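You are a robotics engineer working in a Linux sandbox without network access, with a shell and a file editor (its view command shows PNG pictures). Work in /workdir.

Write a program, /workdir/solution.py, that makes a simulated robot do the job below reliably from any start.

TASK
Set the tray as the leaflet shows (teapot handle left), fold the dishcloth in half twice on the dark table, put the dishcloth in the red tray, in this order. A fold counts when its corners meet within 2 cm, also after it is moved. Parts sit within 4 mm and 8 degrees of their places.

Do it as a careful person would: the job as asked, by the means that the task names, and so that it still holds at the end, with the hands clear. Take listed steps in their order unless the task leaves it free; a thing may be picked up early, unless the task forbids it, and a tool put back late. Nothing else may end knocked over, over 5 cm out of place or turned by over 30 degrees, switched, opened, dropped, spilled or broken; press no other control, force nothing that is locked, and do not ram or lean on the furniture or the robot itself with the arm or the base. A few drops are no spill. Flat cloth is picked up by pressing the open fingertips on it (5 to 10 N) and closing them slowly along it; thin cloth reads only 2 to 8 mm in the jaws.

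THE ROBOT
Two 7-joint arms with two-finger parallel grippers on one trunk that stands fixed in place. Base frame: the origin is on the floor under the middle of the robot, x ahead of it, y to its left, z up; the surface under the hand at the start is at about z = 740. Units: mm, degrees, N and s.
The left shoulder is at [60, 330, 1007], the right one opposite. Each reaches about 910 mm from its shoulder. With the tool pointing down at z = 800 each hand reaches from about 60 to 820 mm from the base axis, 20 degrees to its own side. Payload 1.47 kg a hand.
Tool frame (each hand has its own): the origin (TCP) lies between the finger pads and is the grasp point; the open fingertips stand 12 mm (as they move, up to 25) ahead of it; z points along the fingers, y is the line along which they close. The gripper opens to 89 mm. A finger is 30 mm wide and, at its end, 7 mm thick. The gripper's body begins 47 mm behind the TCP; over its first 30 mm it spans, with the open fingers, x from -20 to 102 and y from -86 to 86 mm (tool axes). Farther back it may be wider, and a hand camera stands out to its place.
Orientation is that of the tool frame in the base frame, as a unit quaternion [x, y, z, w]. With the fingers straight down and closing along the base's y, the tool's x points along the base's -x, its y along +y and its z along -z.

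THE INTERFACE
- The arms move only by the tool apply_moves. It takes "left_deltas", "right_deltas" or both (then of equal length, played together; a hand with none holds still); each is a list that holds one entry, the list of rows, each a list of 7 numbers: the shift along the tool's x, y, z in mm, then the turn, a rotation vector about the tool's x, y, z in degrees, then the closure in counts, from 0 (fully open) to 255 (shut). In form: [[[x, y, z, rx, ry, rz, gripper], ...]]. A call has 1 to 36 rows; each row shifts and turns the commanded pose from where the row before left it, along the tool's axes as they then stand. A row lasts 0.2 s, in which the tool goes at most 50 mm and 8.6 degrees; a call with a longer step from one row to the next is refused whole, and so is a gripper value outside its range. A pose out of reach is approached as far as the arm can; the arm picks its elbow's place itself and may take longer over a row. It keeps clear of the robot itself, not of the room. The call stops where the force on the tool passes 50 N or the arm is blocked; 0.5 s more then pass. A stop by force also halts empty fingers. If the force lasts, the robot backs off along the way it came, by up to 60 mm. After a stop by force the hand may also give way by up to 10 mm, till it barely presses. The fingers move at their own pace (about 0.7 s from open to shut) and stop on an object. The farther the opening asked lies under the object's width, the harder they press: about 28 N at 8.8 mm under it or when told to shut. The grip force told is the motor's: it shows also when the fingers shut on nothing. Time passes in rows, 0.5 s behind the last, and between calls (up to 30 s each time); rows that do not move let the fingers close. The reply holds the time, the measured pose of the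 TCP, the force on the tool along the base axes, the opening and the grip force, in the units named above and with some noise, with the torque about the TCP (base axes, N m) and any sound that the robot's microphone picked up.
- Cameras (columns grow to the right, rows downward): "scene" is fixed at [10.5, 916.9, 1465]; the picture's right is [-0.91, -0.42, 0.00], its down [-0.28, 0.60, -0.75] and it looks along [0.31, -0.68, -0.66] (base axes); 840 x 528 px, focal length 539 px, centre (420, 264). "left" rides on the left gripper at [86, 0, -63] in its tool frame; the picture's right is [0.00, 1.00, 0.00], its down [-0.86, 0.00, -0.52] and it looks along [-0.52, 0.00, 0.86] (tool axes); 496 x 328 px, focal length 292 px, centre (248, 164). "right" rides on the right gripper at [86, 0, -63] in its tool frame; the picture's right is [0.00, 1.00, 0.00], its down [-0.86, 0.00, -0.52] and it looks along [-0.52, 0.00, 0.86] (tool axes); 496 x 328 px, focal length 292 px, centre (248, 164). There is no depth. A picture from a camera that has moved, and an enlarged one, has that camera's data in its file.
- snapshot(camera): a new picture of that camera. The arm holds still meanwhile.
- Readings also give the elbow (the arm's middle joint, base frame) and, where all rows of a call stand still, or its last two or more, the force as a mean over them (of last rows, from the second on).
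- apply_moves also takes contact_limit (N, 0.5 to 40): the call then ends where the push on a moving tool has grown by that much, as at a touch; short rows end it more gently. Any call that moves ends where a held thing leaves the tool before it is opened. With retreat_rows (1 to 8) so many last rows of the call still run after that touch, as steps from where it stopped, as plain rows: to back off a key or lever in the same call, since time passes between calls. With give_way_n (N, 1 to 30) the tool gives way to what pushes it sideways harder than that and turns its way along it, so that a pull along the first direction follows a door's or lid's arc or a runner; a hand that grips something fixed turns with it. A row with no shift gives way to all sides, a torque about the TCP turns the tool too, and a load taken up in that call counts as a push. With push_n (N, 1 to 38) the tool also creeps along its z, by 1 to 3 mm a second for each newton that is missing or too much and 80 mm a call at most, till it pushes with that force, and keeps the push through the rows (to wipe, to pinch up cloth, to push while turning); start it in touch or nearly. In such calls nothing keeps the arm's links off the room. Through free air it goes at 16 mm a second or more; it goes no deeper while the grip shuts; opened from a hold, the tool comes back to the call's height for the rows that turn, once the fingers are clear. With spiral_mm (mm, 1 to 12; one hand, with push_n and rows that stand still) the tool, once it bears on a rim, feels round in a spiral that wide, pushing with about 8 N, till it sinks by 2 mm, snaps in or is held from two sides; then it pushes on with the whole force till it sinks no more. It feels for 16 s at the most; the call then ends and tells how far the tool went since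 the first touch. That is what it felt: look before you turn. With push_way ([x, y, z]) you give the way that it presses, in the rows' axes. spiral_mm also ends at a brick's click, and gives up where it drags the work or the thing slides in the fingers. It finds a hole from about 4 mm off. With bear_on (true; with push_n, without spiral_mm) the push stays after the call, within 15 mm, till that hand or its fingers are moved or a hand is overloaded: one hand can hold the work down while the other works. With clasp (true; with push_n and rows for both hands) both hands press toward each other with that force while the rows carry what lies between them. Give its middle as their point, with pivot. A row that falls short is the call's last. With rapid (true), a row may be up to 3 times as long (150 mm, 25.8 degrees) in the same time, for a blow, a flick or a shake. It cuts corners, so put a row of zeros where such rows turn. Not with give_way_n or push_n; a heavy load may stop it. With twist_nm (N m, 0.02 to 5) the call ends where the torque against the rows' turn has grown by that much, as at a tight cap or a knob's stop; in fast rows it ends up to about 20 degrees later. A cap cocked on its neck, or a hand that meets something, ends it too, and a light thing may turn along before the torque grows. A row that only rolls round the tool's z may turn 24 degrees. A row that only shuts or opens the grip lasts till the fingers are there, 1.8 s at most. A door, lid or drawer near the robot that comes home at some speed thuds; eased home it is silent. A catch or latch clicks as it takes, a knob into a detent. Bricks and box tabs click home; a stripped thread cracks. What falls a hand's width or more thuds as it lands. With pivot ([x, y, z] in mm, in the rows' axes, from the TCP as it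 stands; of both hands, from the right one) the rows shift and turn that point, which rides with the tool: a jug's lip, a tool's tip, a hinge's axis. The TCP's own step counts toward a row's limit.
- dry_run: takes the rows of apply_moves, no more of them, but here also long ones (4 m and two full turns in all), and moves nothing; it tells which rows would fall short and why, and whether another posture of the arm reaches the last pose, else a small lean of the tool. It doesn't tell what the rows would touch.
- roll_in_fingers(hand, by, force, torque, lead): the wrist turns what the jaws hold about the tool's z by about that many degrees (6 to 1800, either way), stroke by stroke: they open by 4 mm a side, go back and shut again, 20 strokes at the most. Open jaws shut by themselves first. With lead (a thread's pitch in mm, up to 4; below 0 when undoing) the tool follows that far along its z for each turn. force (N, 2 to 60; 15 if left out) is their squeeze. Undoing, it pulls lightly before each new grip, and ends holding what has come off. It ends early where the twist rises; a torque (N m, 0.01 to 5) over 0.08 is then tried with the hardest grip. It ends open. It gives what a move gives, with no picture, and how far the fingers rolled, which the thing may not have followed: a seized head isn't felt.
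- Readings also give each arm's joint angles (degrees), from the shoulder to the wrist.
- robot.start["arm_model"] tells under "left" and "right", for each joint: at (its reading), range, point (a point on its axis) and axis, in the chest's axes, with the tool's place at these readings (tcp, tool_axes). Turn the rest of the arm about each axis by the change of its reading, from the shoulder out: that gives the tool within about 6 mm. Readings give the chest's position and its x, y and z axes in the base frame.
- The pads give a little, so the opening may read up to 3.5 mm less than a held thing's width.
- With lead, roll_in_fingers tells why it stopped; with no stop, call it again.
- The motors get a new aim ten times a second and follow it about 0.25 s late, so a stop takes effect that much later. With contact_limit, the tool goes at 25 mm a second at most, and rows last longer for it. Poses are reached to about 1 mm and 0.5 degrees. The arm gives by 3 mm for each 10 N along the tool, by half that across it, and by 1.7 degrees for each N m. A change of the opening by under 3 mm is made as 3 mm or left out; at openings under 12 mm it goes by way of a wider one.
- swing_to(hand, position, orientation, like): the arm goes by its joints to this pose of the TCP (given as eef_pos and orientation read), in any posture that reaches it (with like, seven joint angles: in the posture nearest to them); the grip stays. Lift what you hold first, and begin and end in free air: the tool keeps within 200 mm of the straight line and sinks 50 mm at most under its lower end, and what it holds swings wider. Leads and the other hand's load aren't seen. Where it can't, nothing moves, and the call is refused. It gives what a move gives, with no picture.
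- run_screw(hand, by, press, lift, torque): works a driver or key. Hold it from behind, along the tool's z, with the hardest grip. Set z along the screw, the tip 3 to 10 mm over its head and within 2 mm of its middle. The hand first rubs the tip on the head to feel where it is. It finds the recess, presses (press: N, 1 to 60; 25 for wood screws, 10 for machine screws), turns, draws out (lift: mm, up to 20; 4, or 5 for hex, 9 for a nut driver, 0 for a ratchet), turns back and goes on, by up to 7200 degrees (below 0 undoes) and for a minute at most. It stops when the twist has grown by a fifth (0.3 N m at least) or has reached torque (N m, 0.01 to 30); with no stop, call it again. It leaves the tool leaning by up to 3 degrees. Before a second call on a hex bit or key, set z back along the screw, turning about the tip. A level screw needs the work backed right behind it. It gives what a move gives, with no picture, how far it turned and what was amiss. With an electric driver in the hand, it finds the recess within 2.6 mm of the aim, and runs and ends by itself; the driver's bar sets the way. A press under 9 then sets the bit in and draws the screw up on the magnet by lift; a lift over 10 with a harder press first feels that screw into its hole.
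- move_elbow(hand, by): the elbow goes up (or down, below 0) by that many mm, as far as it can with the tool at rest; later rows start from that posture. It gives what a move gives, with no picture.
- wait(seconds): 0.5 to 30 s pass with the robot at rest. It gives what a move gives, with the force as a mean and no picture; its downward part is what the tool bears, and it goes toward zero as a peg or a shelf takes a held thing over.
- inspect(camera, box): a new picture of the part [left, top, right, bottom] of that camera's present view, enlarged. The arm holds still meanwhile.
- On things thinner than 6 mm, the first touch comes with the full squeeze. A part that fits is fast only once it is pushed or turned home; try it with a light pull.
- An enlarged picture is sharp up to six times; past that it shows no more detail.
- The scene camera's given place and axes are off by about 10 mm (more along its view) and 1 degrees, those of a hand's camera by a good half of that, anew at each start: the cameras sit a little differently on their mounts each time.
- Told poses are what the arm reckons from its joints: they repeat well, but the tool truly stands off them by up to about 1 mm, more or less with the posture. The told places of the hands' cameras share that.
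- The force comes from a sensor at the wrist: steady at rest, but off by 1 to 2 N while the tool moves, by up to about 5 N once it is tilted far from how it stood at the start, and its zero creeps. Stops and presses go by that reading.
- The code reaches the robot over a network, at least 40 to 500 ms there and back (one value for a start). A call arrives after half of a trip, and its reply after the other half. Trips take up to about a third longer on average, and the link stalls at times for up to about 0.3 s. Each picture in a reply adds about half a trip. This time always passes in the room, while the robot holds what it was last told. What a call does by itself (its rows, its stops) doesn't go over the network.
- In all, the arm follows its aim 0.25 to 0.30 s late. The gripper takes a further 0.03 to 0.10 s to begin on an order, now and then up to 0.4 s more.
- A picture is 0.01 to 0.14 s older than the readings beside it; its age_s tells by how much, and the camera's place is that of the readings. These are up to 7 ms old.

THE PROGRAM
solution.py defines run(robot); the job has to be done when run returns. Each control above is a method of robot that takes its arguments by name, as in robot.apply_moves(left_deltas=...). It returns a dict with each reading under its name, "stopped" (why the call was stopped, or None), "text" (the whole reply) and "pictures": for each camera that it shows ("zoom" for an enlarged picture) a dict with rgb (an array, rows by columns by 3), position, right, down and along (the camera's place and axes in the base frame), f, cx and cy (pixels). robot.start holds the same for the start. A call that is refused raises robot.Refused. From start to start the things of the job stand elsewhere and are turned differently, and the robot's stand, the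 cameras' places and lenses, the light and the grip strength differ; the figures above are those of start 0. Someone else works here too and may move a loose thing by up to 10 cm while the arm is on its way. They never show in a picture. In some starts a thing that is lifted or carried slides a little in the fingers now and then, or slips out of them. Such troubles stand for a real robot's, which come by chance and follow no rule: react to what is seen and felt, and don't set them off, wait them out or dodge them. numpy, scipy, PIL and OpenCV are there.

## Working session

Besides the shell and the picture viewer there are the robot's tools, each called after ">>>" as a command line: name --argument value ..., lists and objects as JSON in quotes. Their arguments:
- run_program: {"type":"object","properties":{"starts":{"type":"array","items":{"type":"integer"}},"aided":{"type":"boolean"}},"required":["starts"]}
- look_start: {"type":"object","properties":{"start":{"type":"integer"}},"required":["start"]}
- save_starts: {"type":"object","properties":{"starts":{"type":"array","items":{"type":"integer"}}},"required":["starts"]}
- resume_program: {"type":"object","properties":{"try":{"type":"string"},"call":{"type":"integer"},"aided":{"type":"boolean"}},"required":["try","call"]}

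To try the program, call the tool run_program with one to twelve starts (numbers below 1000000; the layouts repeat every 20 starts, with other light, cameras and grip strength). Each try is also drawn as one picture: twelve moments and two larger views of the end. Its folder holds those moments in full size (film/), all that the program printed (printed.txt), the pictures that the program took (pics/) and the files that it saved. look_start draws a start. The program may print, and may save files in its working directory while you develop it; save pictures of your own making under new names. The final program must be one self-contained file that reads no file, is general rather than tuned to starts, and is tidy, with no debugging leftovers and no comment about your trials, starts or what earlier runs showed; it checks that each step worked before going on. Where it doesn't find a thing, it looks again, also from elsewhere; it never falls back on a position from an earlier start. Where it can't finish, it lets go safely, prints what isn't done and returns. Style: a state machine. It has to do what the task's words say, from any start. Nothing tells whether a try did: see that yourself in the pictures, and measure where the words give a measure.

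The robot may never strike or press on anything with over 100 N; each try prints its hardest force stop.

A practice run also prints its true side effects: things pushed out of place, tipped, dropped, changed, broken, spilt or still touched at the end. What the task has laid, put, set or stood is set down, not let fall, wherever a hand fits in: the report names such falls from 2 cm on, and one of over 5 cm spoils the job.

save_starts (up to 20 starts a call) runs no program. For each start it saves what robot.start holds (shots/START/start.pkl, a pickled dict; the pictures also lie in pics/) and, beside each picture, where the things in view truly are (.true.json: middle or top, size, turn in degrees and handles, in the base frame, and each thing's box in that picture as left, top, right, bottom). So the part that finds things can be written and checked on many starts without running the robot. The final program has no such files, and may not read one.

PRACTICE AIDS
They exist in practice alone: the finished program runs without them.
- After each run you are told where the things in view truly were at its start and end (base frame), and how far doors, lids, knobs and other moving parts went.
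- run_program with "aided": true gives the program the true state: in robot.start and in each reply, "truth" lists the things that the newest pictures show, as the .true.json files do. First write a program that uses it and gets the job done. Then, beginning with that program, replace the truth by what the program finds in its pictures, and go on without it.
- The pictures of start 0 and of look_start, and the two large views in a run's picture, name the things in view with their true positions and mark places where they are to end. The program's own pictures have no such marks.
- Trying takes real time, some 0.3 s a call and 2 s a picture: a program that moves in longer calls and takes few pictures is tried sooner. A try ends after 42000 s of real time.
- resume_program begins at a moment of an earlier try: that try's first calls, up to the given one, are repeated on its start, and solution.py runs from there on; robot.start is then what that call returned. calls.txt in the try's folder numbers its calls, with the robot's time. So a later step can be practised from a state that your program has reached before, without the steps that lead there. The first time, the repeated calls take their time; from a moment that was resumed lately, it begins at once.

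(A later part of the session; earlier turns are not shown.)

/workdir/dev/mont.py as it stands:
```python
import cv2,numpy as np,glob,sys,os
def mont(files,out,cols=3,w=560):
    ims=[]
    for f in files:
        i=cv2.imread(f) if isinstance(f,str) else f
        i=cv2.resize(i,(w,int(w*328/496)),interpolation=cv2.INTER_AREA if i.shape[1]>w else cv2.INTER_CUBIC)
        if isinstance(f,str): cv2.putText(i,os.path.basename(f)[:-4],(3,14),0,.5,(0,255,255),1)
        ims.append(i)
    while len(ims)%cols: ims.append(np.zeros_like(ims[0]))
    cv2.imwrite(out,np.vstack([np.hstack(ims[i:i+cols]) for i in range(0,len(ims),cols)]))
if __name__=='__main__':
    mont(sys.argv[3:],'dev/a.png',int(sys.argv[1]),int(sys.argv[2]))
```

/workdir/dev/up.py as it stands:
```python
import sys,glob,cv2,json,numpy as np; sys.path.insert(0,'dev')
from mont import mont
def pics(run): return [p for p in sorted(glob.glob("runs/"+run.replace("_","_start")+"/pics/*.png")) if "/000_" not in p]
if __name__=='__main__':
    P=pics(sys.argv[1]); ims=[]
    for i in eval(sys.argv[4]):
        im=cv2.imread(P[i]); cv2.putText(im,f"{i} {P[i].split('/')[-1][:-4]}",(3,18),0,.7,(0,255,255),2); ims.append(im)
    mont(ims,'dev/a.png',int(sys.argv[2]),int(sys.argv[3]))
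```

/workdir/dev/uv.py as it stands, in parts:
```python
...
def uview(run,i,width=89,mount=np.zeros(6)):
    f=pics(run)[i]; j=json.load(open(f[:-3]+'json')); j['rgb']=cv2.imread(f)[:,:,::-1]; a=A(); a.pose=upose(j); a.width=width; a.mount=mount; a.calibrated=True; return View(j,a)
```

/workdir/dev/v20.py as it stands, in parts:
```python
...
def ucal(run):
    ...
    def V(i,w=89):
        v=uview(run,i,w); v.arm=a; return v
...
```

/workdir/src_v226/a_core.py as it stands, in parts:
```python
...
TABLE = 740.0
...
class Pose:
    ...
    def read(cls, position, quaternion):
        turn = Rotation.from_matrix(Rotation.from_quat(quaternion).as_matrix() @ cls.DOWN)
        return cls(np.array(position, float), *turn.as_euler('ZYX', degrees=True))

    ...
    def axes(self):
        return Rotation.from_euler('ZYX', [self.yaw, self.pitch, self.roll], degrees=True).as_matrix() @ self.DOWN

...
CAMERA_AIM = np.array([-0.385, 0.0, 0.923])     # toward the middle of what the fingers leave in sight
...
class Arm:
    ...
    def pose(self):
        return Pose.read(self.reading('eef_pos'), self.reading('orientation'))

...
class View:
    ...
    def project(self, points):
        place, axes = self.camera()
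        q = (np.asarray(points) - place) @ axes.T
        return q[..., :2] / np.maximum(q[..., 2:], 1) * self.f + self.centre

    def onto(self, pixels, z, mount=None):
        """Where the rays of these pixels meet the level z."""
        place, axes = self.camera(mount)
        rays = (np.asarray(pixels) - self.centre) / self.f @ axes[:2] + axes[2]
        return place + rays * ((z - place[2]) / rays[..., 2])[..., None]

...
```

View /workdir/dev/a.png

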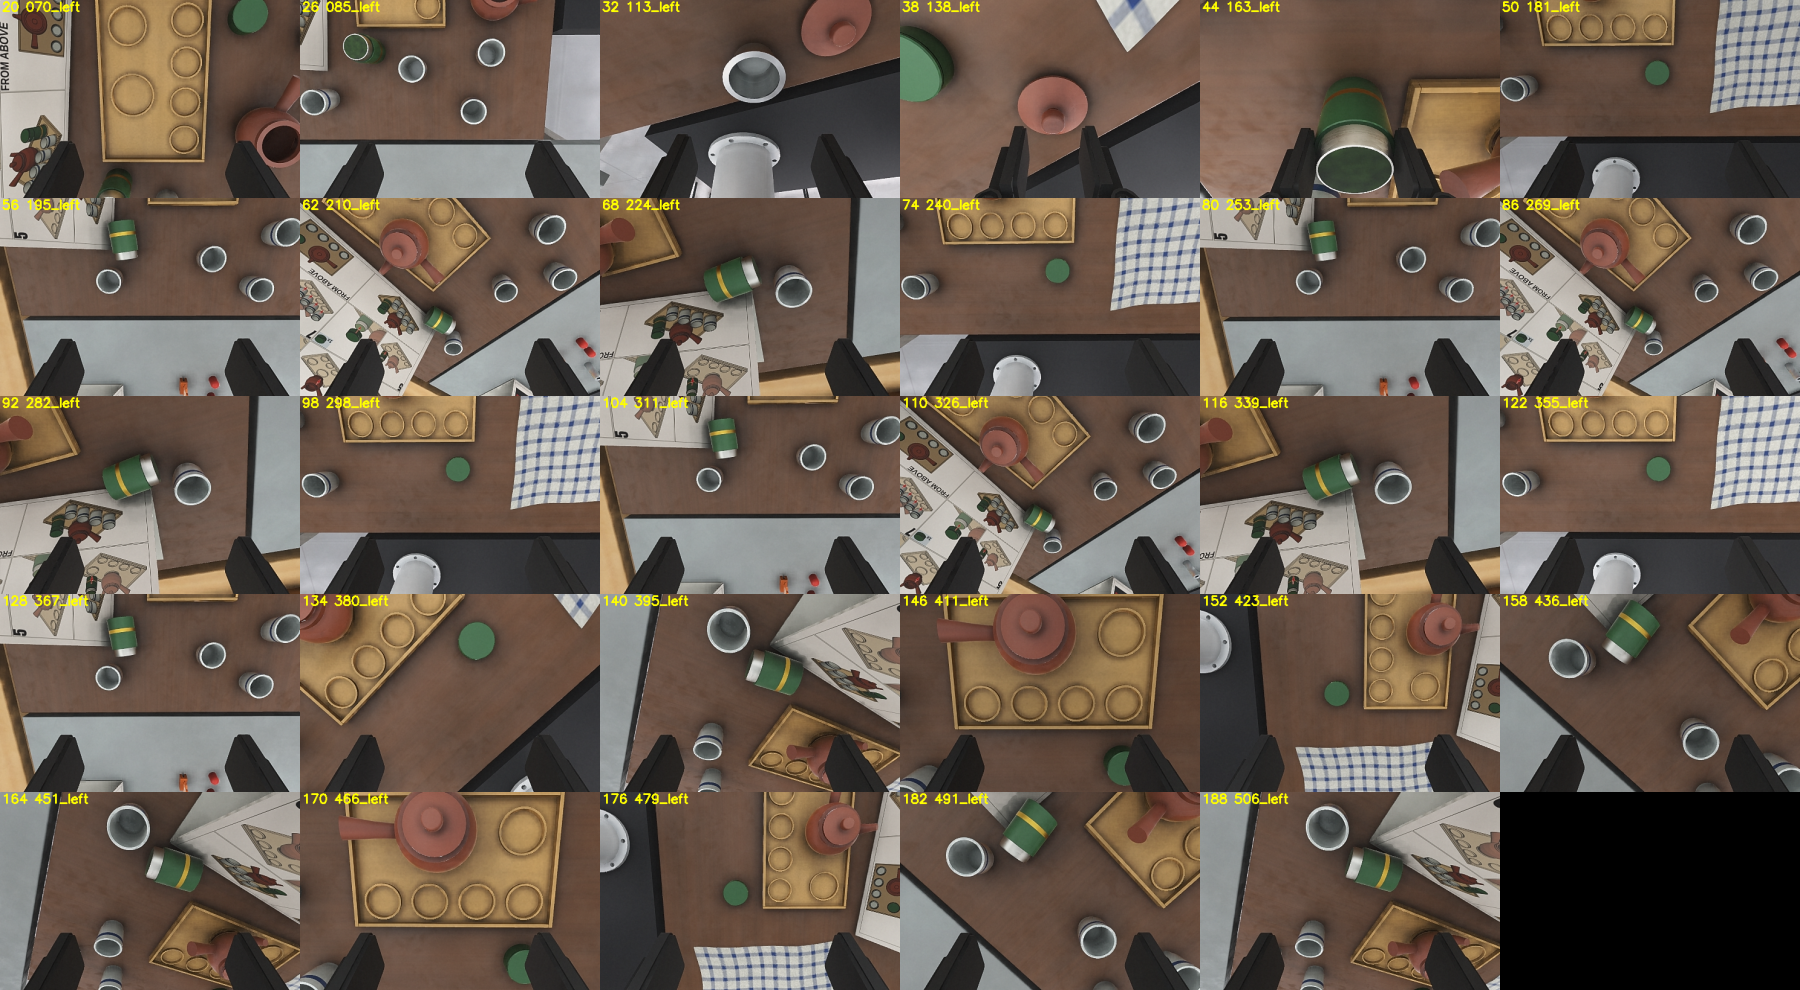

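```bash
cd /workdir && ls -t dev | head -80 | tr '\n' ' '; echo; cat dev/mk.sh; cat dev/rel.sh; cat dev/ww.sh; grep -l "find_tipped" dev/*.py | tr '\n' ' '; cat src/c_sight.py
```

```text
a.png bk.py w0.py zz.py rd4.txt fin.py t242.sh pars.py hook.py bw.txt ww.sh cn.sh v30.py v28b.py v29.py v28.py v27.py v26.py v25.py up.py e17.py e16.py stk.pkl v23.py v24.py mk4.py t219.sh e15.py t0.py e14.py ul.py v22.py e13.py v21.py v20.py uv.py rd3.txt held_r.pkl sl4.py sl3.py sl2.py held.pkl sl.py ft2.py ft.py tt.sh mk3.py y1.py rd2.txt hp.py y0.py mk2.py lf.py sub.py pl.py ms.py yy.sh sh.py tr.py wt.py crt.py m4.py m3.py m2.py m1.py f1m.py x1.py rdata.py x2.py rd197.py rd191.py rd190.py e1tab.py fit2.py x0.py rd180.py b.png mid_pars.py az.py tab.py 
cd /workdir; cat src/[a-g]_*.py dev/devtools.py dev/pars.py dev/hook.py > solution.py; python3 -c "import solution"
cd /workdir; cat src/[a-g]_*.py > solution.py; python3 -c "import solution"
cd /workdir; (cat src/[a-g]_*.py dev/devtools.py dev/pars.py dev/hook.py dev/w0.py; printf "RD="; cat dev/rd4.txt; echo; [ -n "$2" ] && echo "RD={k:RD[k] for k in '$2'.split()}"; echo "def exp(rig):"; echo "    job=job_of(rig); L,R=rig.left,rig.right; $1") > solution.py; python3 -c "import solution"
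dev/e13.py dev/ft.py dev/ft2.py dev/t0.py dev/v21.py 

# ---------------------------------------------------------------- finding outlines

def shade(rgb, tone):
    return np.log(rgb + 12) @ tone


class Slopes:
    """The ways in which a tone rises across a plan, whatever the contrast."""

    def __init__(self, plan, tone, faint=0.02):
        self.plan = plan
        slopes = np.array(np.gradient(plan.blur(shade(plan.rgb, tone), 0.8 * plan.scale), plan.scale), np.float32)
        self.ways = slopes / np.sqrt((slopes ** 2).sum(0) + faint ** 2) * plan.seen

    def match(self, points, rises):
        """For each cell, how well the tone rises along these ways at these offsets from it: 1 at best."""
        cells = np.rint(points[:, :2] / self.plan.scale).astype(int)
        half = abs(cells).max()
        total = 0
        for ways, rise in zip(self.ways, rises.T):
            kernel = np.zeros((2 * half + 1,) * 2, np.float32)
            np.add.at(kernel, tuple((cells + half).T), rise / len(points))
            total = total + cv2.filter2D(ways, -1, kernel, borderType=cv2.BORDER_CONSTANT)
        return total

    def best(self, points, rises, turns, reach=None):
        """The score, place and turn with which an outline fits best, within reach of the plan's middle."""
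        fits, margin = [], 0 if reach is None else int(len(self.plan.seen) / 2 - reach / self.plan.scale)
        for turn in turns:
            score = self.match(turned(points, turn), turned(rises, turn))
            score = score[margin:len(score) - margin, margin:len(score) - margin]
            cell = np.add(np.unravel_index(score.argmax(), score.shape), margin)
            fits.append((score.max(), self.plan.place(cell), turn))
        return max(fits, key=lambda fit: fit[0])


def rectangle(half):
    """Points round a rectangle, and the ways into it."""
    sides = [(sign * half[k] * axis + np.arange(3 - half[1 - k], half[1 - k], 3)[:, None] * other, -sign * axis)
             for k, (axis, other) in enumerate(((X, Y), (Y, X))) for sign in (1, -1)]
    return np.vstack([p for p, _ in sides]), np.vstack([np.tile(n, (len(p), 1)) for p, n in sides])


def circles(rim, count=72):
    """For points round a rim's edges: the radius, the way outward, and the sign of the edge."""
    radius, sign = np.repeat(np.array(rim.edges), count, axis=0).T
    return radius, np.tile(way(np.arange(count) * 360 / count), (len(rim.edges), 1)), sign


def trace(view, points, rises, tone, reach):
    """Seeks an edge near each point, along the way in which the tone rises. Returns its pixels and steepness."""
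    pixel = float(np.linalg.norm(points.mean(0) - view.told_place)) / view.f
    steps = np.arange(-reach - 2 * pixel, reach + 2 * pixel, pixel / 5)
    rgb, seen = view.colours(points[:, None] + rises[:, None] * steps[:, None])
    slope = gaussian_filter1d((rgb / (rgb.mean(1, keepdims=True) + 12)) @ tone, 3, axis=1, order=1) * 5
    peaks = (slope >= np.roll(slope, 1, 1)) & (slope >= np.roll(slope, -1, 1)) & (abs(steps) <= reach)
    best = (slope * peaks * (1 - 0.5 * (steps / reach) ** 2)).argmax(1)
    steepness = np.where(seen.all(1), (slope * peaks)[np.arange(len(points)), best], np.nan)
    return view.project(points + rises * steps[best, None]), steepness


class Fit(NamedTuple):
    """A measured rim: the foot below it, its axis, and the shares of it that were in sight and that fitted."""
    foot: np.ndarray
    axis: np.ndarray
    seen: float
    support: float

    @property
    def good(self):
        return self.seen > 0.55 and self.support > 0.48


def fit_rim(view, rim, foot, reach=4.0, loose=False):
    """Measures a rim near the given foot. A loose thing may also have sunk or tilted."""
    radius, outward, sign = circles(rim)
    place, _ = view.camera()
    start = foot + Z * rim.height
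    pixel = float(np.linalg.norm(start - place)) / view.f
    stiffness = np.array([0, 0, 0.05, 0.1, 0.1] if loose else [0, 0, 1e3, 1e3, 1e3])

    def frame(state):
        return start + state[:3], Rotation.from_rotvec([*state[3:], 0], degrees=True)

    def offsets(state, pixels, radii):
        centre, tilt = frame(state)
        rays, axis = view.onto(pixels, TABLE) - place, tilt.apply(Z)
        spots = place + rays * ((centre - place) @ axis / (rays @ axis))[:, None]
        return np.linalg.norm(spots - centre, axis=1) - radii

    state = np.zeros(5)
    for band in (reach, reach / 2, 2 * pixel, 2 * pixel):
        centre, tilt = frame(state)
        pixels, steep = trace(view, centre + tilt.apply(outward * radius[:, None]), tilt.apply(outward * sign[:, None]),
                              rim.tone, max(band, 2 * pixel))
        seen, good = np.isfinite(steep), np.nan_to_num(steep) > 0.025
        if good.sum() < 15:
            return Fit(foot, Z, seen.mean(), 0.0)
        state = least_squares(lambda v: np.r_[offsets(v, pixels[good], radius[good]), v * stiffness], state,
                              loss='cauchy', f_scale=max(band / 4, pixel / 2), x_scale='jac').x
    centre, tilt = frame(state)
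    fitted = (abs(offsets(state, pixels[good], radius[good])) < max(1.2 * pixel, 0.7)).sum()
    return Fit(centre - tilt.apply(Z) * rim.height, tilt.apply(Z), seen.mean(), fitted / seen.sum())


# ---------------------------------------------------------------- seeing the tea things

def has_colour(view, points, colour):
    """For each row of points, whether it shows in this colour."""
    red, green, blue = np.median(view.colours(points)[0], axis=1).T + 4
    is_green, is_red = (green > 1.1 * red) & (green > 1.05 * blue), red > 1.25 * green
    return {'green': is_green, 'red': is_red, 'white': ~is_green & ~is_red & (blue > 0.72 * red)}[colour]


def has_face(view, centre, kind):
    """Whether a level rim round this centre has the colour of the kind."""
    return has_colour(view, (centre + kind.rim.face * way(np.arange(0, 360, 10)))[None], kind.colour)[0]


def handle_heading(view, foot, lean=Rotation.identity()):
    """The turn at which the teapot's handle and spout stand out red from their sides, and how clearly (up to 1)."""
    angles = np.arange(360.0)
    score = 0
    for offset, weight, stations in ((0, 1.0, [(r, 37 + 0.3 * (r - 42), 9.5) for r in range(54, 89, 4)]),
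                                     (-90, 0.5, [(r, 57 - 1.1 * (68 - r), 7.5) for r in range(54, 66, 3)])):
        for radius, height, half in stations:
            aside = np.array([-half - 3, -half + 3, half - 3, half + 3])
            spots = (radius * way(angles + offset))[:, None] + aside[:, None] * way(angles + offset + 90)[:, None]
            rgb, seen = view.colours(foot + (spots + Z * height) @ lean.as_matrix().T)
            red = np.where(seen, shade(rgb, RED - GREEN), np.nan)
            steps = np.tanh(np.array([red[:, 1] - red[:, 0], red[:, 2] - red[:, 3]]) / 0.2)
            score = score + weight * np.nansum(steps, axis=0)
    score = gaussian_filter1d(score, 2.5, mode='wrap')
    return float(wrap(angles[score.argmax()])), float(min(score.max() / 9, 1))


class Sighting(NamedTuple):
    part: Part
    score: float


def sight_part(view, kind, foot, reach=2.5):
    """The part of this kind that stands within reach of the foot, or None."""
    fit = fit_rim(view, kind.rim, foot, reach)
    if not fit.good or not has_face(view, fit.foot + Z * kind.rim.height, kind):
        return None
    turn, clear = handle_heading(view, fit.foot) if kind is TEAPOT else (0.0, 1.0)
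    return Sighting(Part(kind, fit.foot, turn), fit.support * (fit.seen * clear) ** 0.5) if clear > 0.4 else None


def is_askew(view, part):
    """Whether the part shows in about its place, but tilted. The caddy lid's rim is too faint to tell."""
    fit = fit_rim(view, part.kind.rim, part.foot, 6, loose=True)
    return part.kind is not CADDY_LID and fit.support > 0.9 and np.hypot(*fit.axis[:2]) > np.radians(3)


def find_parts(view, kind, near, half):
    """The parts of this kind that stand within half of near, whose height is that of their feet. The best is first."""
    plan = Plan(view, near + Z * kind.rim.height, half + 35, 1.5)
    radius, outward, sign = circles(kind.rim)
    score = Slopes(plan, kind.rim.tone).match(outward * (radius - 0.7 * sign)[:, None], outward * sign[:, None])
    cells = sorted(plan.peaks(score, 0.35, 15), key=lambda c: -score[tuple(c)])
    centres = [c for c in map(plan.place, cells) if has_face(view, c, kind)]
    sightings = [sight_part(view, kind, at(centre, near[2])) for centre in centres[:12]]
    return distinct([s for s in sightings if s and apart(s.part.foot, near) < half])


def distinct(sightings):
    """The sightings, the best first, without those that overlap a better one."""
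    kept = []
    for sighting in sorted(sightings, key=lambda s: -s.score):
        if all(apart(sighting.part.foot, other.part.foot) > 40 for other in kept):
            kept.append(sighting)
    return kept


class Tipped(NamedTuple):
    """The centre of a tipped part's rim, the heading toward which it has tipped, and by how much."""
    centre: np.ndarray
    toward: float
    tilt: float

    @property
    def lean(self):
        return Rotation.from_rotvec(way(self.toward + 90) * self.tilt, degrees=True)


def contrast(view, points, rises, tone):
    """For each row of points, how clearly the tone rises along their ways (1 at best), and whether all are in sight."""
    rgb, seen = view.colours(np.hstack([points + rises, points - rises]))
    return np.tanh(np.subtract(*np.split(shade(rgb, tone), 2, axis=1)) / 0.15).mean(1), seen.all(1)


def likeness(views, kind, guesses):
    """How well the views show the kind's rim and wall at each guess (x, y, z, toward, tilt): 1 at best."""
    rim, wall, centres = kind.rim, kind.wall, guesses[:, None, :3]
    radius, outward, sign = circles(rim, 24 // len(rim.edges))
    frames = Rotation.from_euler('ZY', guesses[:, 3:], degrees=True).as_matrix().transpose(0, 2, 1)
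    outward, axes, total, weights = outward @ frames, frames[:, 2:], 0.0, 1.0
    for view in views:
        sight = unit(view.told_place - centres)
        facing = (sight * axes).sum((1, 2))
        score, seen = contrast(view, centres + outward * radius[:, None], outward * 1.6 * sign[:, None], rim.tone)
        weight = np.clip(4 * facing - 1.2, 0, 1) * seen
        total = total + weight * score * has_colour(view, centres + outward[:, ::3] * rim.face * 0.7, kind.colour)
        weights = weights + weight
        if wall:
            feet, aside, sides = centres - axes * rim.height, unit(np.cross(axes, sight)), np.tile([[1], [-1]], (3, 1))
            spine = feet + axes * np.linspace([12], [0.75 * kind.top], 6)
            outline, seen = contrast(view, spine + aside * sides * kind.width / 2, -3 * aside * sides, wall.tone)
            heights, signs = np.repeat(wall.edges, 2, axis=0).T[..., None]
            front = unit(np.cross(aside, axes) + aside * sides / 2) * kind.width / 2
            edges, _ = contrast(view, feet + axes * heights + front, axes * signs * 2.5, wall.tone)
            weight = np.clip(4 - 5 * abs(facing), 0, 1) * seen
            total = total + weight * (outline + edges) / 2 * has_colour(view, spine, kind.colour)
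            weights = weights + weight
    return total / weights


def find_tipped(views, kind, near, half, taken):
    """The likeliest tipped part within half of near and off what is taken, by ever finer guesses, and its score."""
    rim, draw = kind.rim, np.random.default_rng(0)
    low, high = [near[0] - half, near[1] - half, -5, -180, 15], [near[0] + half, near[1] + half, 15, 180, 100]
    guesses = draw.uniform(low, high, (20000 + 8 * half ** 2, 5))
    tilts = np.radians(guesses[:, 4])
    guesses[:, 2] += TABLE + rim.height * np.cos(tilts) + rim.edges[-1][0] * np.sin(tilts)
    for spread in (1.5, 1, 0.7, 0.5, 0.3, 0.2, 0.1, 0):
        middles = guesses[:, :3] - way(guesses[:, 3]) * rim.height / 2
        guesses = guesses[(cdist(middles[:, :2], taken[:, :2]) > taken[:, 2] + 15).all(1) & (guesses[:, 4] > 8)]
        scores = np.concatenate([likeness(views, kind, guesses[k:k + 5000]) for k in range(0, len(guesses), 5000)])
        guesses = np.repeat(guesses[np.argsort(-scores)[:500]], 20, axis=0)
        guesses += draw.normal(size=guesses.shape) * spread * [2, 2, 2, 10, 8]
    return Tipped(guesses[0, :3], *guesses[0, 3:]), scores.max()


def ring_rim(index):
    radius = RINGS[index, 2]
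    return Rim(0, ((radius - 1.7, 1), (radius + 1.7, -1)), (RED + GREEN) / 2, radius)


def see_rings(view, tray, free):
    """The centres of those free rings that show clearly in their places, by their index."""
    fits = {k: fit_rim(view, ring_rim(k), tray.ring(k), 2.5) for k in free}
    return {k: fit.foot for k, fit in fits.items() if fit.seen > 0.8 and fit.support > 0.75}


def tray_through(rings, tray):
    """The tray that has its rings nearest to these centres."""
    def misfit(v):
        return np.concatenate([(Tray(at(v, TABLE), v[2]).ring(k) - centre)[:2] for k, centre in rings]
                              + [[0.2 * (v[2] - tray.turn)]])

    x, y, turn = least_squares(misfit, [*tray.centre[:2], tray.turn], loss='soft_l1', f_scale=0.5).x
    return Tray(at([x, y], TABLE), turn)


def fit_tray(view, tray, free, ends=(0,)):
    """The tray near this one whose free rings fit the view best. It seems raised or sunk if the camera sits amiss."""
    edges = {k: circles(ring_rim(k)) for k in free}
    points = np.vstack([at(RINGS[k], 0) + out * radius[:, None] for k, (radius, out, _) in edges.items()])
    rises = np.vstack([out * sign[:, None] for _, out, sign in edges.values()])
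    turns = [wrap(tray.turn + end + k) for end in ends for k in range(-3, 4)]
    lifts = [0] if view.arm.calibrated else np.arange(-24, 25, 4)
    plans = [Plan(view, at(tray.centre, RING_TOP + lift), 170) for lift in lifts]
    _, centre, turn = max((Slopes(plan, ring_rim(0).tone).best(points, rises, turns, 30) for plan in plans),
                          key=lambda fit: fit[0])
    return Tray(centre - Z * (RING_TOP - TABLE), turn)


def find_tray(view, near):
    """The bamboo tray as its outline shows it, which doesn't tell its ends apart; or None."""
    slopes = Slopes(Plan(view, at(near, TABLE + 16), 420, 3.0), GREEN - BLUE)
    score, centre, turn = slopes.best(*rectangle(TRAY_HALF), range(-90, 90, 3))
    return Tray(at(centre, TABLE), turn) if score > 0.4 else None


def find_leaflet(view, tray):
    """The leaflet, found by its foot beyond the tray, or None. It is white all along, and mostly meets dark table."""
    foot = np.arange(-208, 209, 3)[:, None] * Y
    plan = Plan(view, at(tray.centre + 200 * X, TABLE + 2), 400, 3.0)
    slopes, light = Slopes(plan, BLUE, faint=0.04), plan.blur(shade(plan.rgb, BLUE), 3)
    before, beyond = np.roll(light, 3, 0), np.max([np.roll(light, -k, 0) for k in (1, 2, 3)], axis=0)
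    slopes.ways *= beyond - before > 0.4
    slopes.ways[0] -= 0.5 * (beyond < np.percentile(light[plan.seen], 95) - 0.7)
    first, last = (plan.cell(tray.centre + ahead * X)[0] for ahead in (50, 310))
    slopes.ways[:, :first] = slopes.ways[:, last:] = 0
    score, centre, turn = slopes.best(foot, np.tile(X, (len(foot), 1)), range(-30, 31))
    return Leaflet(at(centre, TABLE), turn) if score > 0.5 else None
```

```bash
cd /workdir && cat dev/uv.py; echo ------; cat dev/v21.py; echo ------; cat dev/t0.py; echo -----; cat dev/tt.sh; echo ----; cat dev/hook.py; echo ----; cat dev/mk3.py; echo; cat dev/pars.py | head -30; cat dev/sub.py
```

```text
exec(open('dev/vt.py').read()); exec(open('src/e_tea.py').read())
import json
from up import pics
def upose(j):
    c=np.array([j['right'],j['down'],j['along']]); s,k=.5185,.8551
    ax=c.T@np.array([[0,1,0],[-k,0,-s],[-s,0,k]]); return Pose.read(np.array(j['position'])-ax@CAMERA_PLACE,Rotation.from_matrix(ax).as_quat())
def uview(run,i,width=89,mount=np.zeros(6)):
    f=pics(run)[i]; j=json.load(open(f[:-3]+'json')); j['rgb']=cv2.imread(f)[:,:,::-1]; a=A(); a.pose=upose(j); a.width=width; a.mount=mount; a.calibrated=True; return View(j,a)
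------
__name__='x'; exec(open('dev/v20.py').read())
src=open('src/c_sight.py').read(); i=src.index('def find_tipped'); j=src.index('def ring_rim')
exec(src[i:j].replace("return Tipped(guesses[0, :3], *guesses[0, 3:]) if scores.max() > 0.36 else None","return guesses[0].round(),scores.max().round(2)"))
run='165_216'; m,tray=ucal(run); V=lambda ids:[uview(run,i,89,m) for i in ids]; tk=np.zeros((1,4))
print(find_tipped(V(range(58,62)),CUP,(709,604),40,tk))
print(find_tipped(V([50,51,54,57]),CUP,(709,604),60,tk))
print(find_tipped(V(range(62,66)),CUP,(480,-30),60,tk))
print(find_tipped(V(range(66,69)),CUP,(515,-28),40,tk))
print(find_tipped(V(range(92,95)),CUP,(480,-10),40,tk))
------
def tea_of(rig):
    d=RD[min(RD,key=lambda t:abs(t+1-rig.reply['time_s']))]; t=Table(); t.tray=Tray(at(d['tray'],TABLE)); job=TraySetting(rig,t,None)
    rig.left.mount=np.array(d['mount']); rig.left.calibrated=True; job.vacated=list(np.array(d['spots']))
    for k in range(d['done']): p=job.seat(); p.placed=True; t.parts.append(p); job.todo.pop(0)
    job.lost=rig.left.pose.p; return job
def tilts(rig): return [(t['name'][-6:],np.round(t['centre']).tolist(),t['tilt']) for t in rig.truth or [] if t['name'] in KINDS and t.get('tilt',0)>3]
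def tgo(job,state,steps=40):
    n=len(job.todo); bad=0; rig=job.arm.rig; seq=[]
    while state and len(job.todo)==n and bad<2 and len(seq)<steps:
        name=state.__name__; seq.append(name)
        try: state=state()
        except Trouble as e: state=e.remedy or job.recover; bad+=1
        if name=='seek_tipped' and job.tipped: log(name,job.tipped.centre,job.tipped.toward,job.tipped.tilt,tilts(rig))
        if name in('roll_back','park','take_tipped'): rig.left.look(name); log(name,rig.left.width,rig.left.pose.pitch,tilts(rig))
    log(*[s[:5] for s in seq],'OK' if len(job.todo)<n else 'FAIL')
_ft=find_tipped
def find_tipped(views,kind,*a):
    import time; t=time.process_time(); r=_ft(views,kind,*a); log(' ft',len(views),int(time.process_time()-t),int(100*r[1])); return r
def run(robot):
    import traceback
    rig=Rig(robot); rig.truth=[]; rig.reply=robot.wait(seconds=.5)
    for a in (rig.left,rig.right): a.asked=a.width
    try: exp(rig)
    except Exception: log(traceback.format_exc()[-350:])
    finally: dump()
def lay(job,spot,yaw,w=48.5):
    L=job.arm; L.move(L.pose.shifted(Z*60),pace=15); L.move(*L.route(L.pose,Pose(at(spot,L.pose.p[2]),yaw,L.pose.pitch)),pace=20)
    L.move(replace(L.pose,pitch=L.pose.pitch+52),pace=15); L.move(L.pose.shifted(-Z*90),pace=4,contact_limit=4); L.move(Step(width=80,rows=3),hold=4); L.move(L.pose.shifted(Z*100))
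    job.lost=L.pose.p; job.held=None
def until(job,name,steps=30):
    state=job.recover; seq=[]; rig=job.arm.rig; bad=0
    while state.__name__!=name and len(seq)<steps and bad<3:
        n=state.__name__; seq.append(n[:5])
        try: state=state()
        except Trouble as e: log('TR',n,str(e)[:60],rig.left.width); state=e.remedy or job.recover; bad+=1
        if n=='seek_tipped' and job.tipped: log(n,job.tipped.centre,job.tipped.toward,job.tipped.tilt,tilts(rig))
        if n in('roll_back','park','take_tipped'): rig.left.look(n); log(n,rig.left.width,rig.left.pose.pitch,tilts(rig))
    log(*seq); return state.__name__==name
-----
cd /workdir; (cat src/[a-g]_*.py dev/devtools.py dev/pars.py dev/hook.py dev/t0.py; printf "RD="; cat dev/rd3.txt; echo; echo "def exp(rig):"; echo "    job=tea_of(rig); L,R=rig.left,rig.right; $1") > solution.py; python3 -c "import solution"
----
KINDS={'clay teapot':TEAPOT,'tea strainer':STRAINER,'teapot lid':TEAPOT_LID,'green tea caddy':CADDY,'caddy lid':CADDY_LID,'tasting cup':CUP}
G={}
def tfoot(t):
    f=at(t['centre'],t['foot_top_z'][0]); return f+turned([12.8,26.7,0],t['yaw']) if t['name']=='clay teapot' else f
def terr(rig,part):
    T=[t for t in rig.truth or [] if KINDS.get(t['name']) is part.kind]
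    if not T: return None
    t=min(T,key=lambda t:apart(tfoot(t),part.foot)); return np.round(part.foot-tfoot(t),1).tolist()+([round(wrap(part.turn-t['yaw']+90))] if part.kind is TEAPOT else [])+[t.get('tilt')]
def corners(rig):
    rig.reply=rig.robot.wait(seconds=.5)
    t=[t for t in rig.reply['truth'] if t['name']=='dishcloth'] or [t for t in rig.truth if t['name']=='dishcloth']
    return np.array(t[0]['own_corners'])[[1,0,2,3]],t[0]
def rep(rig,tag):
    c,t=corners(rig); d=np.linalg.norm(c[:,None]-c,axis=2); d2=np.linalg.norm((c[:,None]-c)[...,:2],axis=2)
    mv='' if 'NL' not in G or np.linalg.norm(c[1]-G['NL'])>60 else '(%d %d)'%tuple((c[1]-G['NL'])[:2]); G['NL']=c[1]
    log(tag+mv,'|'.join(' '.join(str(int(round(v))) for v in q) for q in c[[0,2,3]]-c[1]),*(('max',int(d.max()),int(d2.max())) if tag[0]!=' ' else ())); return c
ZS=[]
def shot(view,c,half,label):
    p=Plan(view,c,half,half/120); im=np.ascontiguousarray((p.rgb*(.4+.6*p.seen[...,None]))[::-1,::-1,::-1][:240,:240]).astype(np.uint8)
    cv2.putText(im,label,(3,18),0,.6,(0,255,255),2); ZS.append(im); cv2.imwrite('z.png',np.hstack(ZS))
LAST={}
_look2=Arm.look
def look2(self,label=''):
    import inspect as I
    LAST[self.name]=v=_look2(self,label or I.stack()[1].function); return v
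Arm.look=look2
_fc=corner_slide
CS=[]
def corner_slide(view,near,x,y):
    c=_fc(view,near,x,y); CS.append(c); return c
_cs=cloth_share
def cloth_share(view,*a):
    c=_cs(view,*a); log(' w',view.arm.width,view.arm.rig.right.width,'sh',int(100*c)); return c
_gb=EdgeGrip.give_back
def gb(self):
    log(' BAD',self.rig.left.width,self.rig.right.width); self.rig.left.look('bad'); self.rig.right.look('bad'); _gb(self)
EdgeGrip.give_back=gb
NOTE=rep
RV=[]
def REVIEW(part,fits,ring):
    RV.append((min(f.support for f in fits),apart(np.mean([f.foot for f in fits],0),ring),apart(fits[0].foot,fits[-1].foot)))
_mv2=Rig.move; PUTS=[]
def move2(self,paths,*a,**k):
    s=_mv2(self,paths,*a,**k)
    if k.get('contact_limit')==5: PUTS.append(round(self.left.pose.p[2]-paths[self.left][0].p[2]-16))
    if G.get('state')=='smooth':
        G['n']+=1
        pass
    return s
Rig.move=move2
def after(job,n):
    table=job.table; rig=job.rig if hasattr(job,'rig') else job.arm.rig; L,R=rig.left,rig.right
    if n=='grip': G['f0']=job.held.foot
    if n=='carry':
        e=terr(rig,job.held.now())
        if e and (np.linalg.norm(e[:3])>2.8 or e[-1]>2) or (G['f0']!=job.held.foot).any(): log('slide',job.part.kind.name,len(META),job.held.foot-G['f0'],'err',e)
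    if n=='check':
        e=terr(rig,replace(job.part,foot=at(min((table.tray.ring(k) for k in range(6)),key=lambda r:apart(r,job.part.foot)),job.part.foot[2]),turn=90))
        if e and (np.linalg.norm(e[:3])>2.8 or e[-1]>1): log('off',job.part.kind.name,e)
    if n=='take_stack': log(' bw',R.width)
    if n=='lay_in_tray': rep(rig,' laid')
    if n=='review': log('TEA',int(rig.reply['time_s']))
    if n=='check_double': c,_=corners(rig); G['NL']=c[1]; log('e1',(c[:2]-c[2:]).astype(int)[:,:2].ravel().tolist(),job.sheet.size.round())
    
    if n=='turn_over' and CS:
        k=np.array([[99]*3 if c is None else c for c in CS]); CS.clear(); log(' cr',*k[1::4,1].round(),'/',*k[3::4,1].round(),*(['lost',*np.nonzero(k[::2,1]==99)[0]] if (k[::2,1]==99).any() else [])); rep(rig,' down')
    if n in('check_stack','check_in_tray'):
        c=rep(rig,n[-5:].upper()); s=job.sheet; log(' sz',*s.size.round(),'st',*job.stagger()[:2].round(),'gap',int(job.corner_gap())); shot(LAST['right'],s.centre,125,n[-5:])
def hook(cls,n):
    import functools,traceback
    f=getattr(cls,n)
    @functools.wraps(f)
    def g(job):
        G['state']=n; G['n']=0; rig=job.rig if hasattr(job,'rig') else job.arm.rig
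        if n=='survey' and CLOTH_ONLY:
            t=job.table; hl=t.hulls; t.hulls=lambda *a,**k:np.vstack([hl(*a,**k),[[t.tray.centre[0]-150,t.tray.centre[1]-60,130,815]]]); rig.left.go_to_rest(); job.todo=[]; return job.then
        try: r=f(job)
        except Trouble as e:
            log('TROUBLE',n,str(e)[:90],int(rig.reply['time_s']),'pic',len(META),rig.left.width,rig.right.width,(job.part and terr(rig,job.part)) if cls is TraySetting else job.sheet and job.sheet.size)
            if cls is ClothFolding and job.sheet:
                shot(LAST['right'],job.sheet.centre,200,n)
                if n in('check_stack','check_in_tray'): after(job,n)
            raise
        except Exception: log(traceback.format_exc()[-700:]); raise
        try: after(job,n)
        except Exception: log('HOOK',traceback.format_exc()[-400:])
        return r
    setattr(cls,n,g)
import inspect as _I
for cls in (TraySetting,ClothFolding):
    for n,f in list(vars(cls).items()):
        if _I.isfunction(f) and len(_I.signature(f).parameters)==1 and ('return self.' in _I.getsource(f) or n in ('park','roll_back')) and n not in('is_neat','seat','stagger','top_is_short'): hook(cls,n)
_run=run
def run(robot):
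    par=PARS[int(robot.start['pictures']['scene']['position'][0]*10)%len(PARS)]; globals().update(par)
    if len(PARS)>1: log('PAR',*par.values())
    try: _run(robot)
    except Exception: pass
    finally: dump()
_bgb=Beak.give_back
def bgb(self):
    log(' THIN',self.arm.width); _bgb(self)
Beak.give_back=bgb
----
exec(open('dev/vt.py').read())
import os
D=eval(open('dev/rd3.txt').read()) if os.path.exists('dev/rd3.txt') else {}
for a in sys.argv[1:]:
    r,call=a.split(':'); d=r.replace('_','_start'); M=meta(d); C=[l.split() for l in open(f'runs/{d}/calls.txt')][:int(call)]
    n=sum('snapshot' in c for c in C); T={t['name']:t for m in M[:n] for t in m['truth']}
    first={(t['name'],*np.round(tfoot(t)/5)):tfoot(t).tolist() for m in M[:9] for t in m['truth'] if t['name'] in KINDS}
    D[float(C[-1][1])]=dict(mount=M[n-1]['mount'].tolist(),tray=T['bamboo tea tray']['centre'],done=sum(m['label']=='check' for m in M[:n]),spots=list(first.values()))
    print(a,C[-1],D[float(C[-1][1])]['done'])
open('dev/rd3.txt','w').write(repr(D))

CLOTH_ONLY=False
PARS=[{}]
PATIENCE=6
def sub(f,a,b):
    f='/workdir/src/'+f; s=open(f).read(); assert s.count(a)==1,(f,a,s.count(a)); open(f,'w').write(s.replace(a,b))
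def between(f,a,b,new):
    f='/workdir/src/'+f; s=open(f).read(); i=s.index(a); j=s.index(b,i); open(f,'w').write(s[:i]+new+s[j:])
```

```bash
cd /workdir && cat dev/v20.py; cat > dev/v31.py <<'E'
__name__='x'; exec(open('dev/v20.py').read())
run='226_1410'; m,tray=ucal(run); V=lambda ids:[uview(run,i,89,m) for i in ids]
print(m.round(1),tray)
for i in range(40,72):
    v=V([i])[0]; print(i,v.pose.p.round(),round(v.pose.yaw),round(v.pose.pitch),round(v.pose.roll), v.onto(v.project(v.told_place+v.pose.axes@CAMERA_AIM*100),TABLE).round())
E
python3 dev/v31.py; python3 dev/up.py 226_1410 5 360 "[42,43,44,45,46,66,67,68,69,70,189,190,191]"
```

```text
exec(open('dev/uv.py').read())
def ucal(run):
    a=A(); a.mount=np.zeros(6); a.calibrated=False
    def V(i,w=89):
        v=uview(run,i,w); v.arm=a; return v
    v=V(0); tray=find_tray(v,at((520,230),TABLE)); tray=fit_tray(v,tray,range(6),(0,180)); tray=Tray(at(tray.centre,TABLE),tray.turn)
    def S(ids):
        out=[]
        for i in ids:
            v=V(i); r=see_rings(v,fit_tray(v,tray,range(6)),range(6))
            if r: out.append((v,np.array(list(r)),v.project(list(r.values())),RING_TOP))
        return out
    s=S([2,3,4]); calibrate(a,s); calibrate(a,s+S([5,6])); return a.mount,tray
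if __name__=='__main__':
    run='165_216'; m,tray=ucal(run); print(m,tray)
    for i in range(40,100):
        v=uview(run,i,89,m); p,ax=v.camera(); d=v.pose.axes@CAMERA_AIM; t=p+d*(TABLE+15-p[2])/d[2]
        print(i,t[:2].round(),round(np.linalg.norm(t-p)),round(v.pose.yaw),round(v.pose.pitch),end=' | ')
[-0.5 -0.5  3.9 -0.8 -0.7  0.4] Tray(centre=array([491., 321., 740.]), turn=0)
40 [520. 344. 877.] -180 0 0 [523. 344. 740.]
41 [520. 344. 928.] -180 0 0 [502. 343. 740.]
42 [550. 505. 902.] -180 0 0 [542. 505. 740.]
43 [549. 505. 847.] -180 0 0 [564. 505. 740.]
44 [549. 505. 810.] 180 0 0 [580. 505. 740.]
45 [ 464.  231. 1187.] -180 23 0 [521. 226. 740.]
46 [ 528.  305. 1188.] -180 23 0 [587. 303. 740.]
47 [484. 291. 948.] -90 23 0 [486. 347. 740.]
48 [429. 324. 897.] 180 23 0 [485. 324. 740.]
49 [485. 361. 948.] 90 23 0 [483. 304. 740.]
50 [ 332.  235. 1052.] 180 15 0 [346. 233. 740.]
51 [ 289.  477. 1048.] 180 23 0 [346. 475. 740.]
52 [ 409.  596. 1068.] 180 23 0 [467. 594. 740.]
53 [ 549.  495. 1099.] 180 23 0 [607. 494. 740.]
54 [ 376.  229. 1028.] -90 23 0 [378. 286. 740.]
55 [ 384.  600. 1028.] 90 23 0 [382. 542. 740.]
56 [ 565.  598. 1052.] 90 15 0 [562. 584. 740.]
57 [285. 330. 978.] -90 23 0 [286. 387. 740.]
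58 [ 488.  226. 1097.] -180 23 0 [546. 225. 740.]
59 [ 370.  704. 1068.] -180 23 0 [427. 702. 740.]
60 [528. 571. 928.] 135 23 0 [568. 531. 740.]
61 [529. 494. 928.] -135 23 0 [570. 533. 740.]
62 [ 452.  403. 1056.] 45 0 0 [500. 454. 740.]
63 [ 539.  402. 1057.] 135 0 0 [486. 451. 740.]
64 [ 539.  489. 1056.] -135 0 0 [491. 436. 740.]
65 [ 452.  490. 1057.] -45 0 0 [505. 441. 740.]
66 [628. 564. 937.] -154 0 0 [608. 552. 740.]
67 [612. 573. 938.] -84 0 0 [617. 552. 740.]
68 [600. 562. 937.] -14 0 0 [620. 557. 740.]
69 [ 463.  230. 1188.] -180 23 0 [522. 227. 740.]
70 [ 528.  305. 1188.] 180 23 0 [590. 303. 740.]
71 [484. 291. 948.] -90 23 0 [485. 347. 740.]
```

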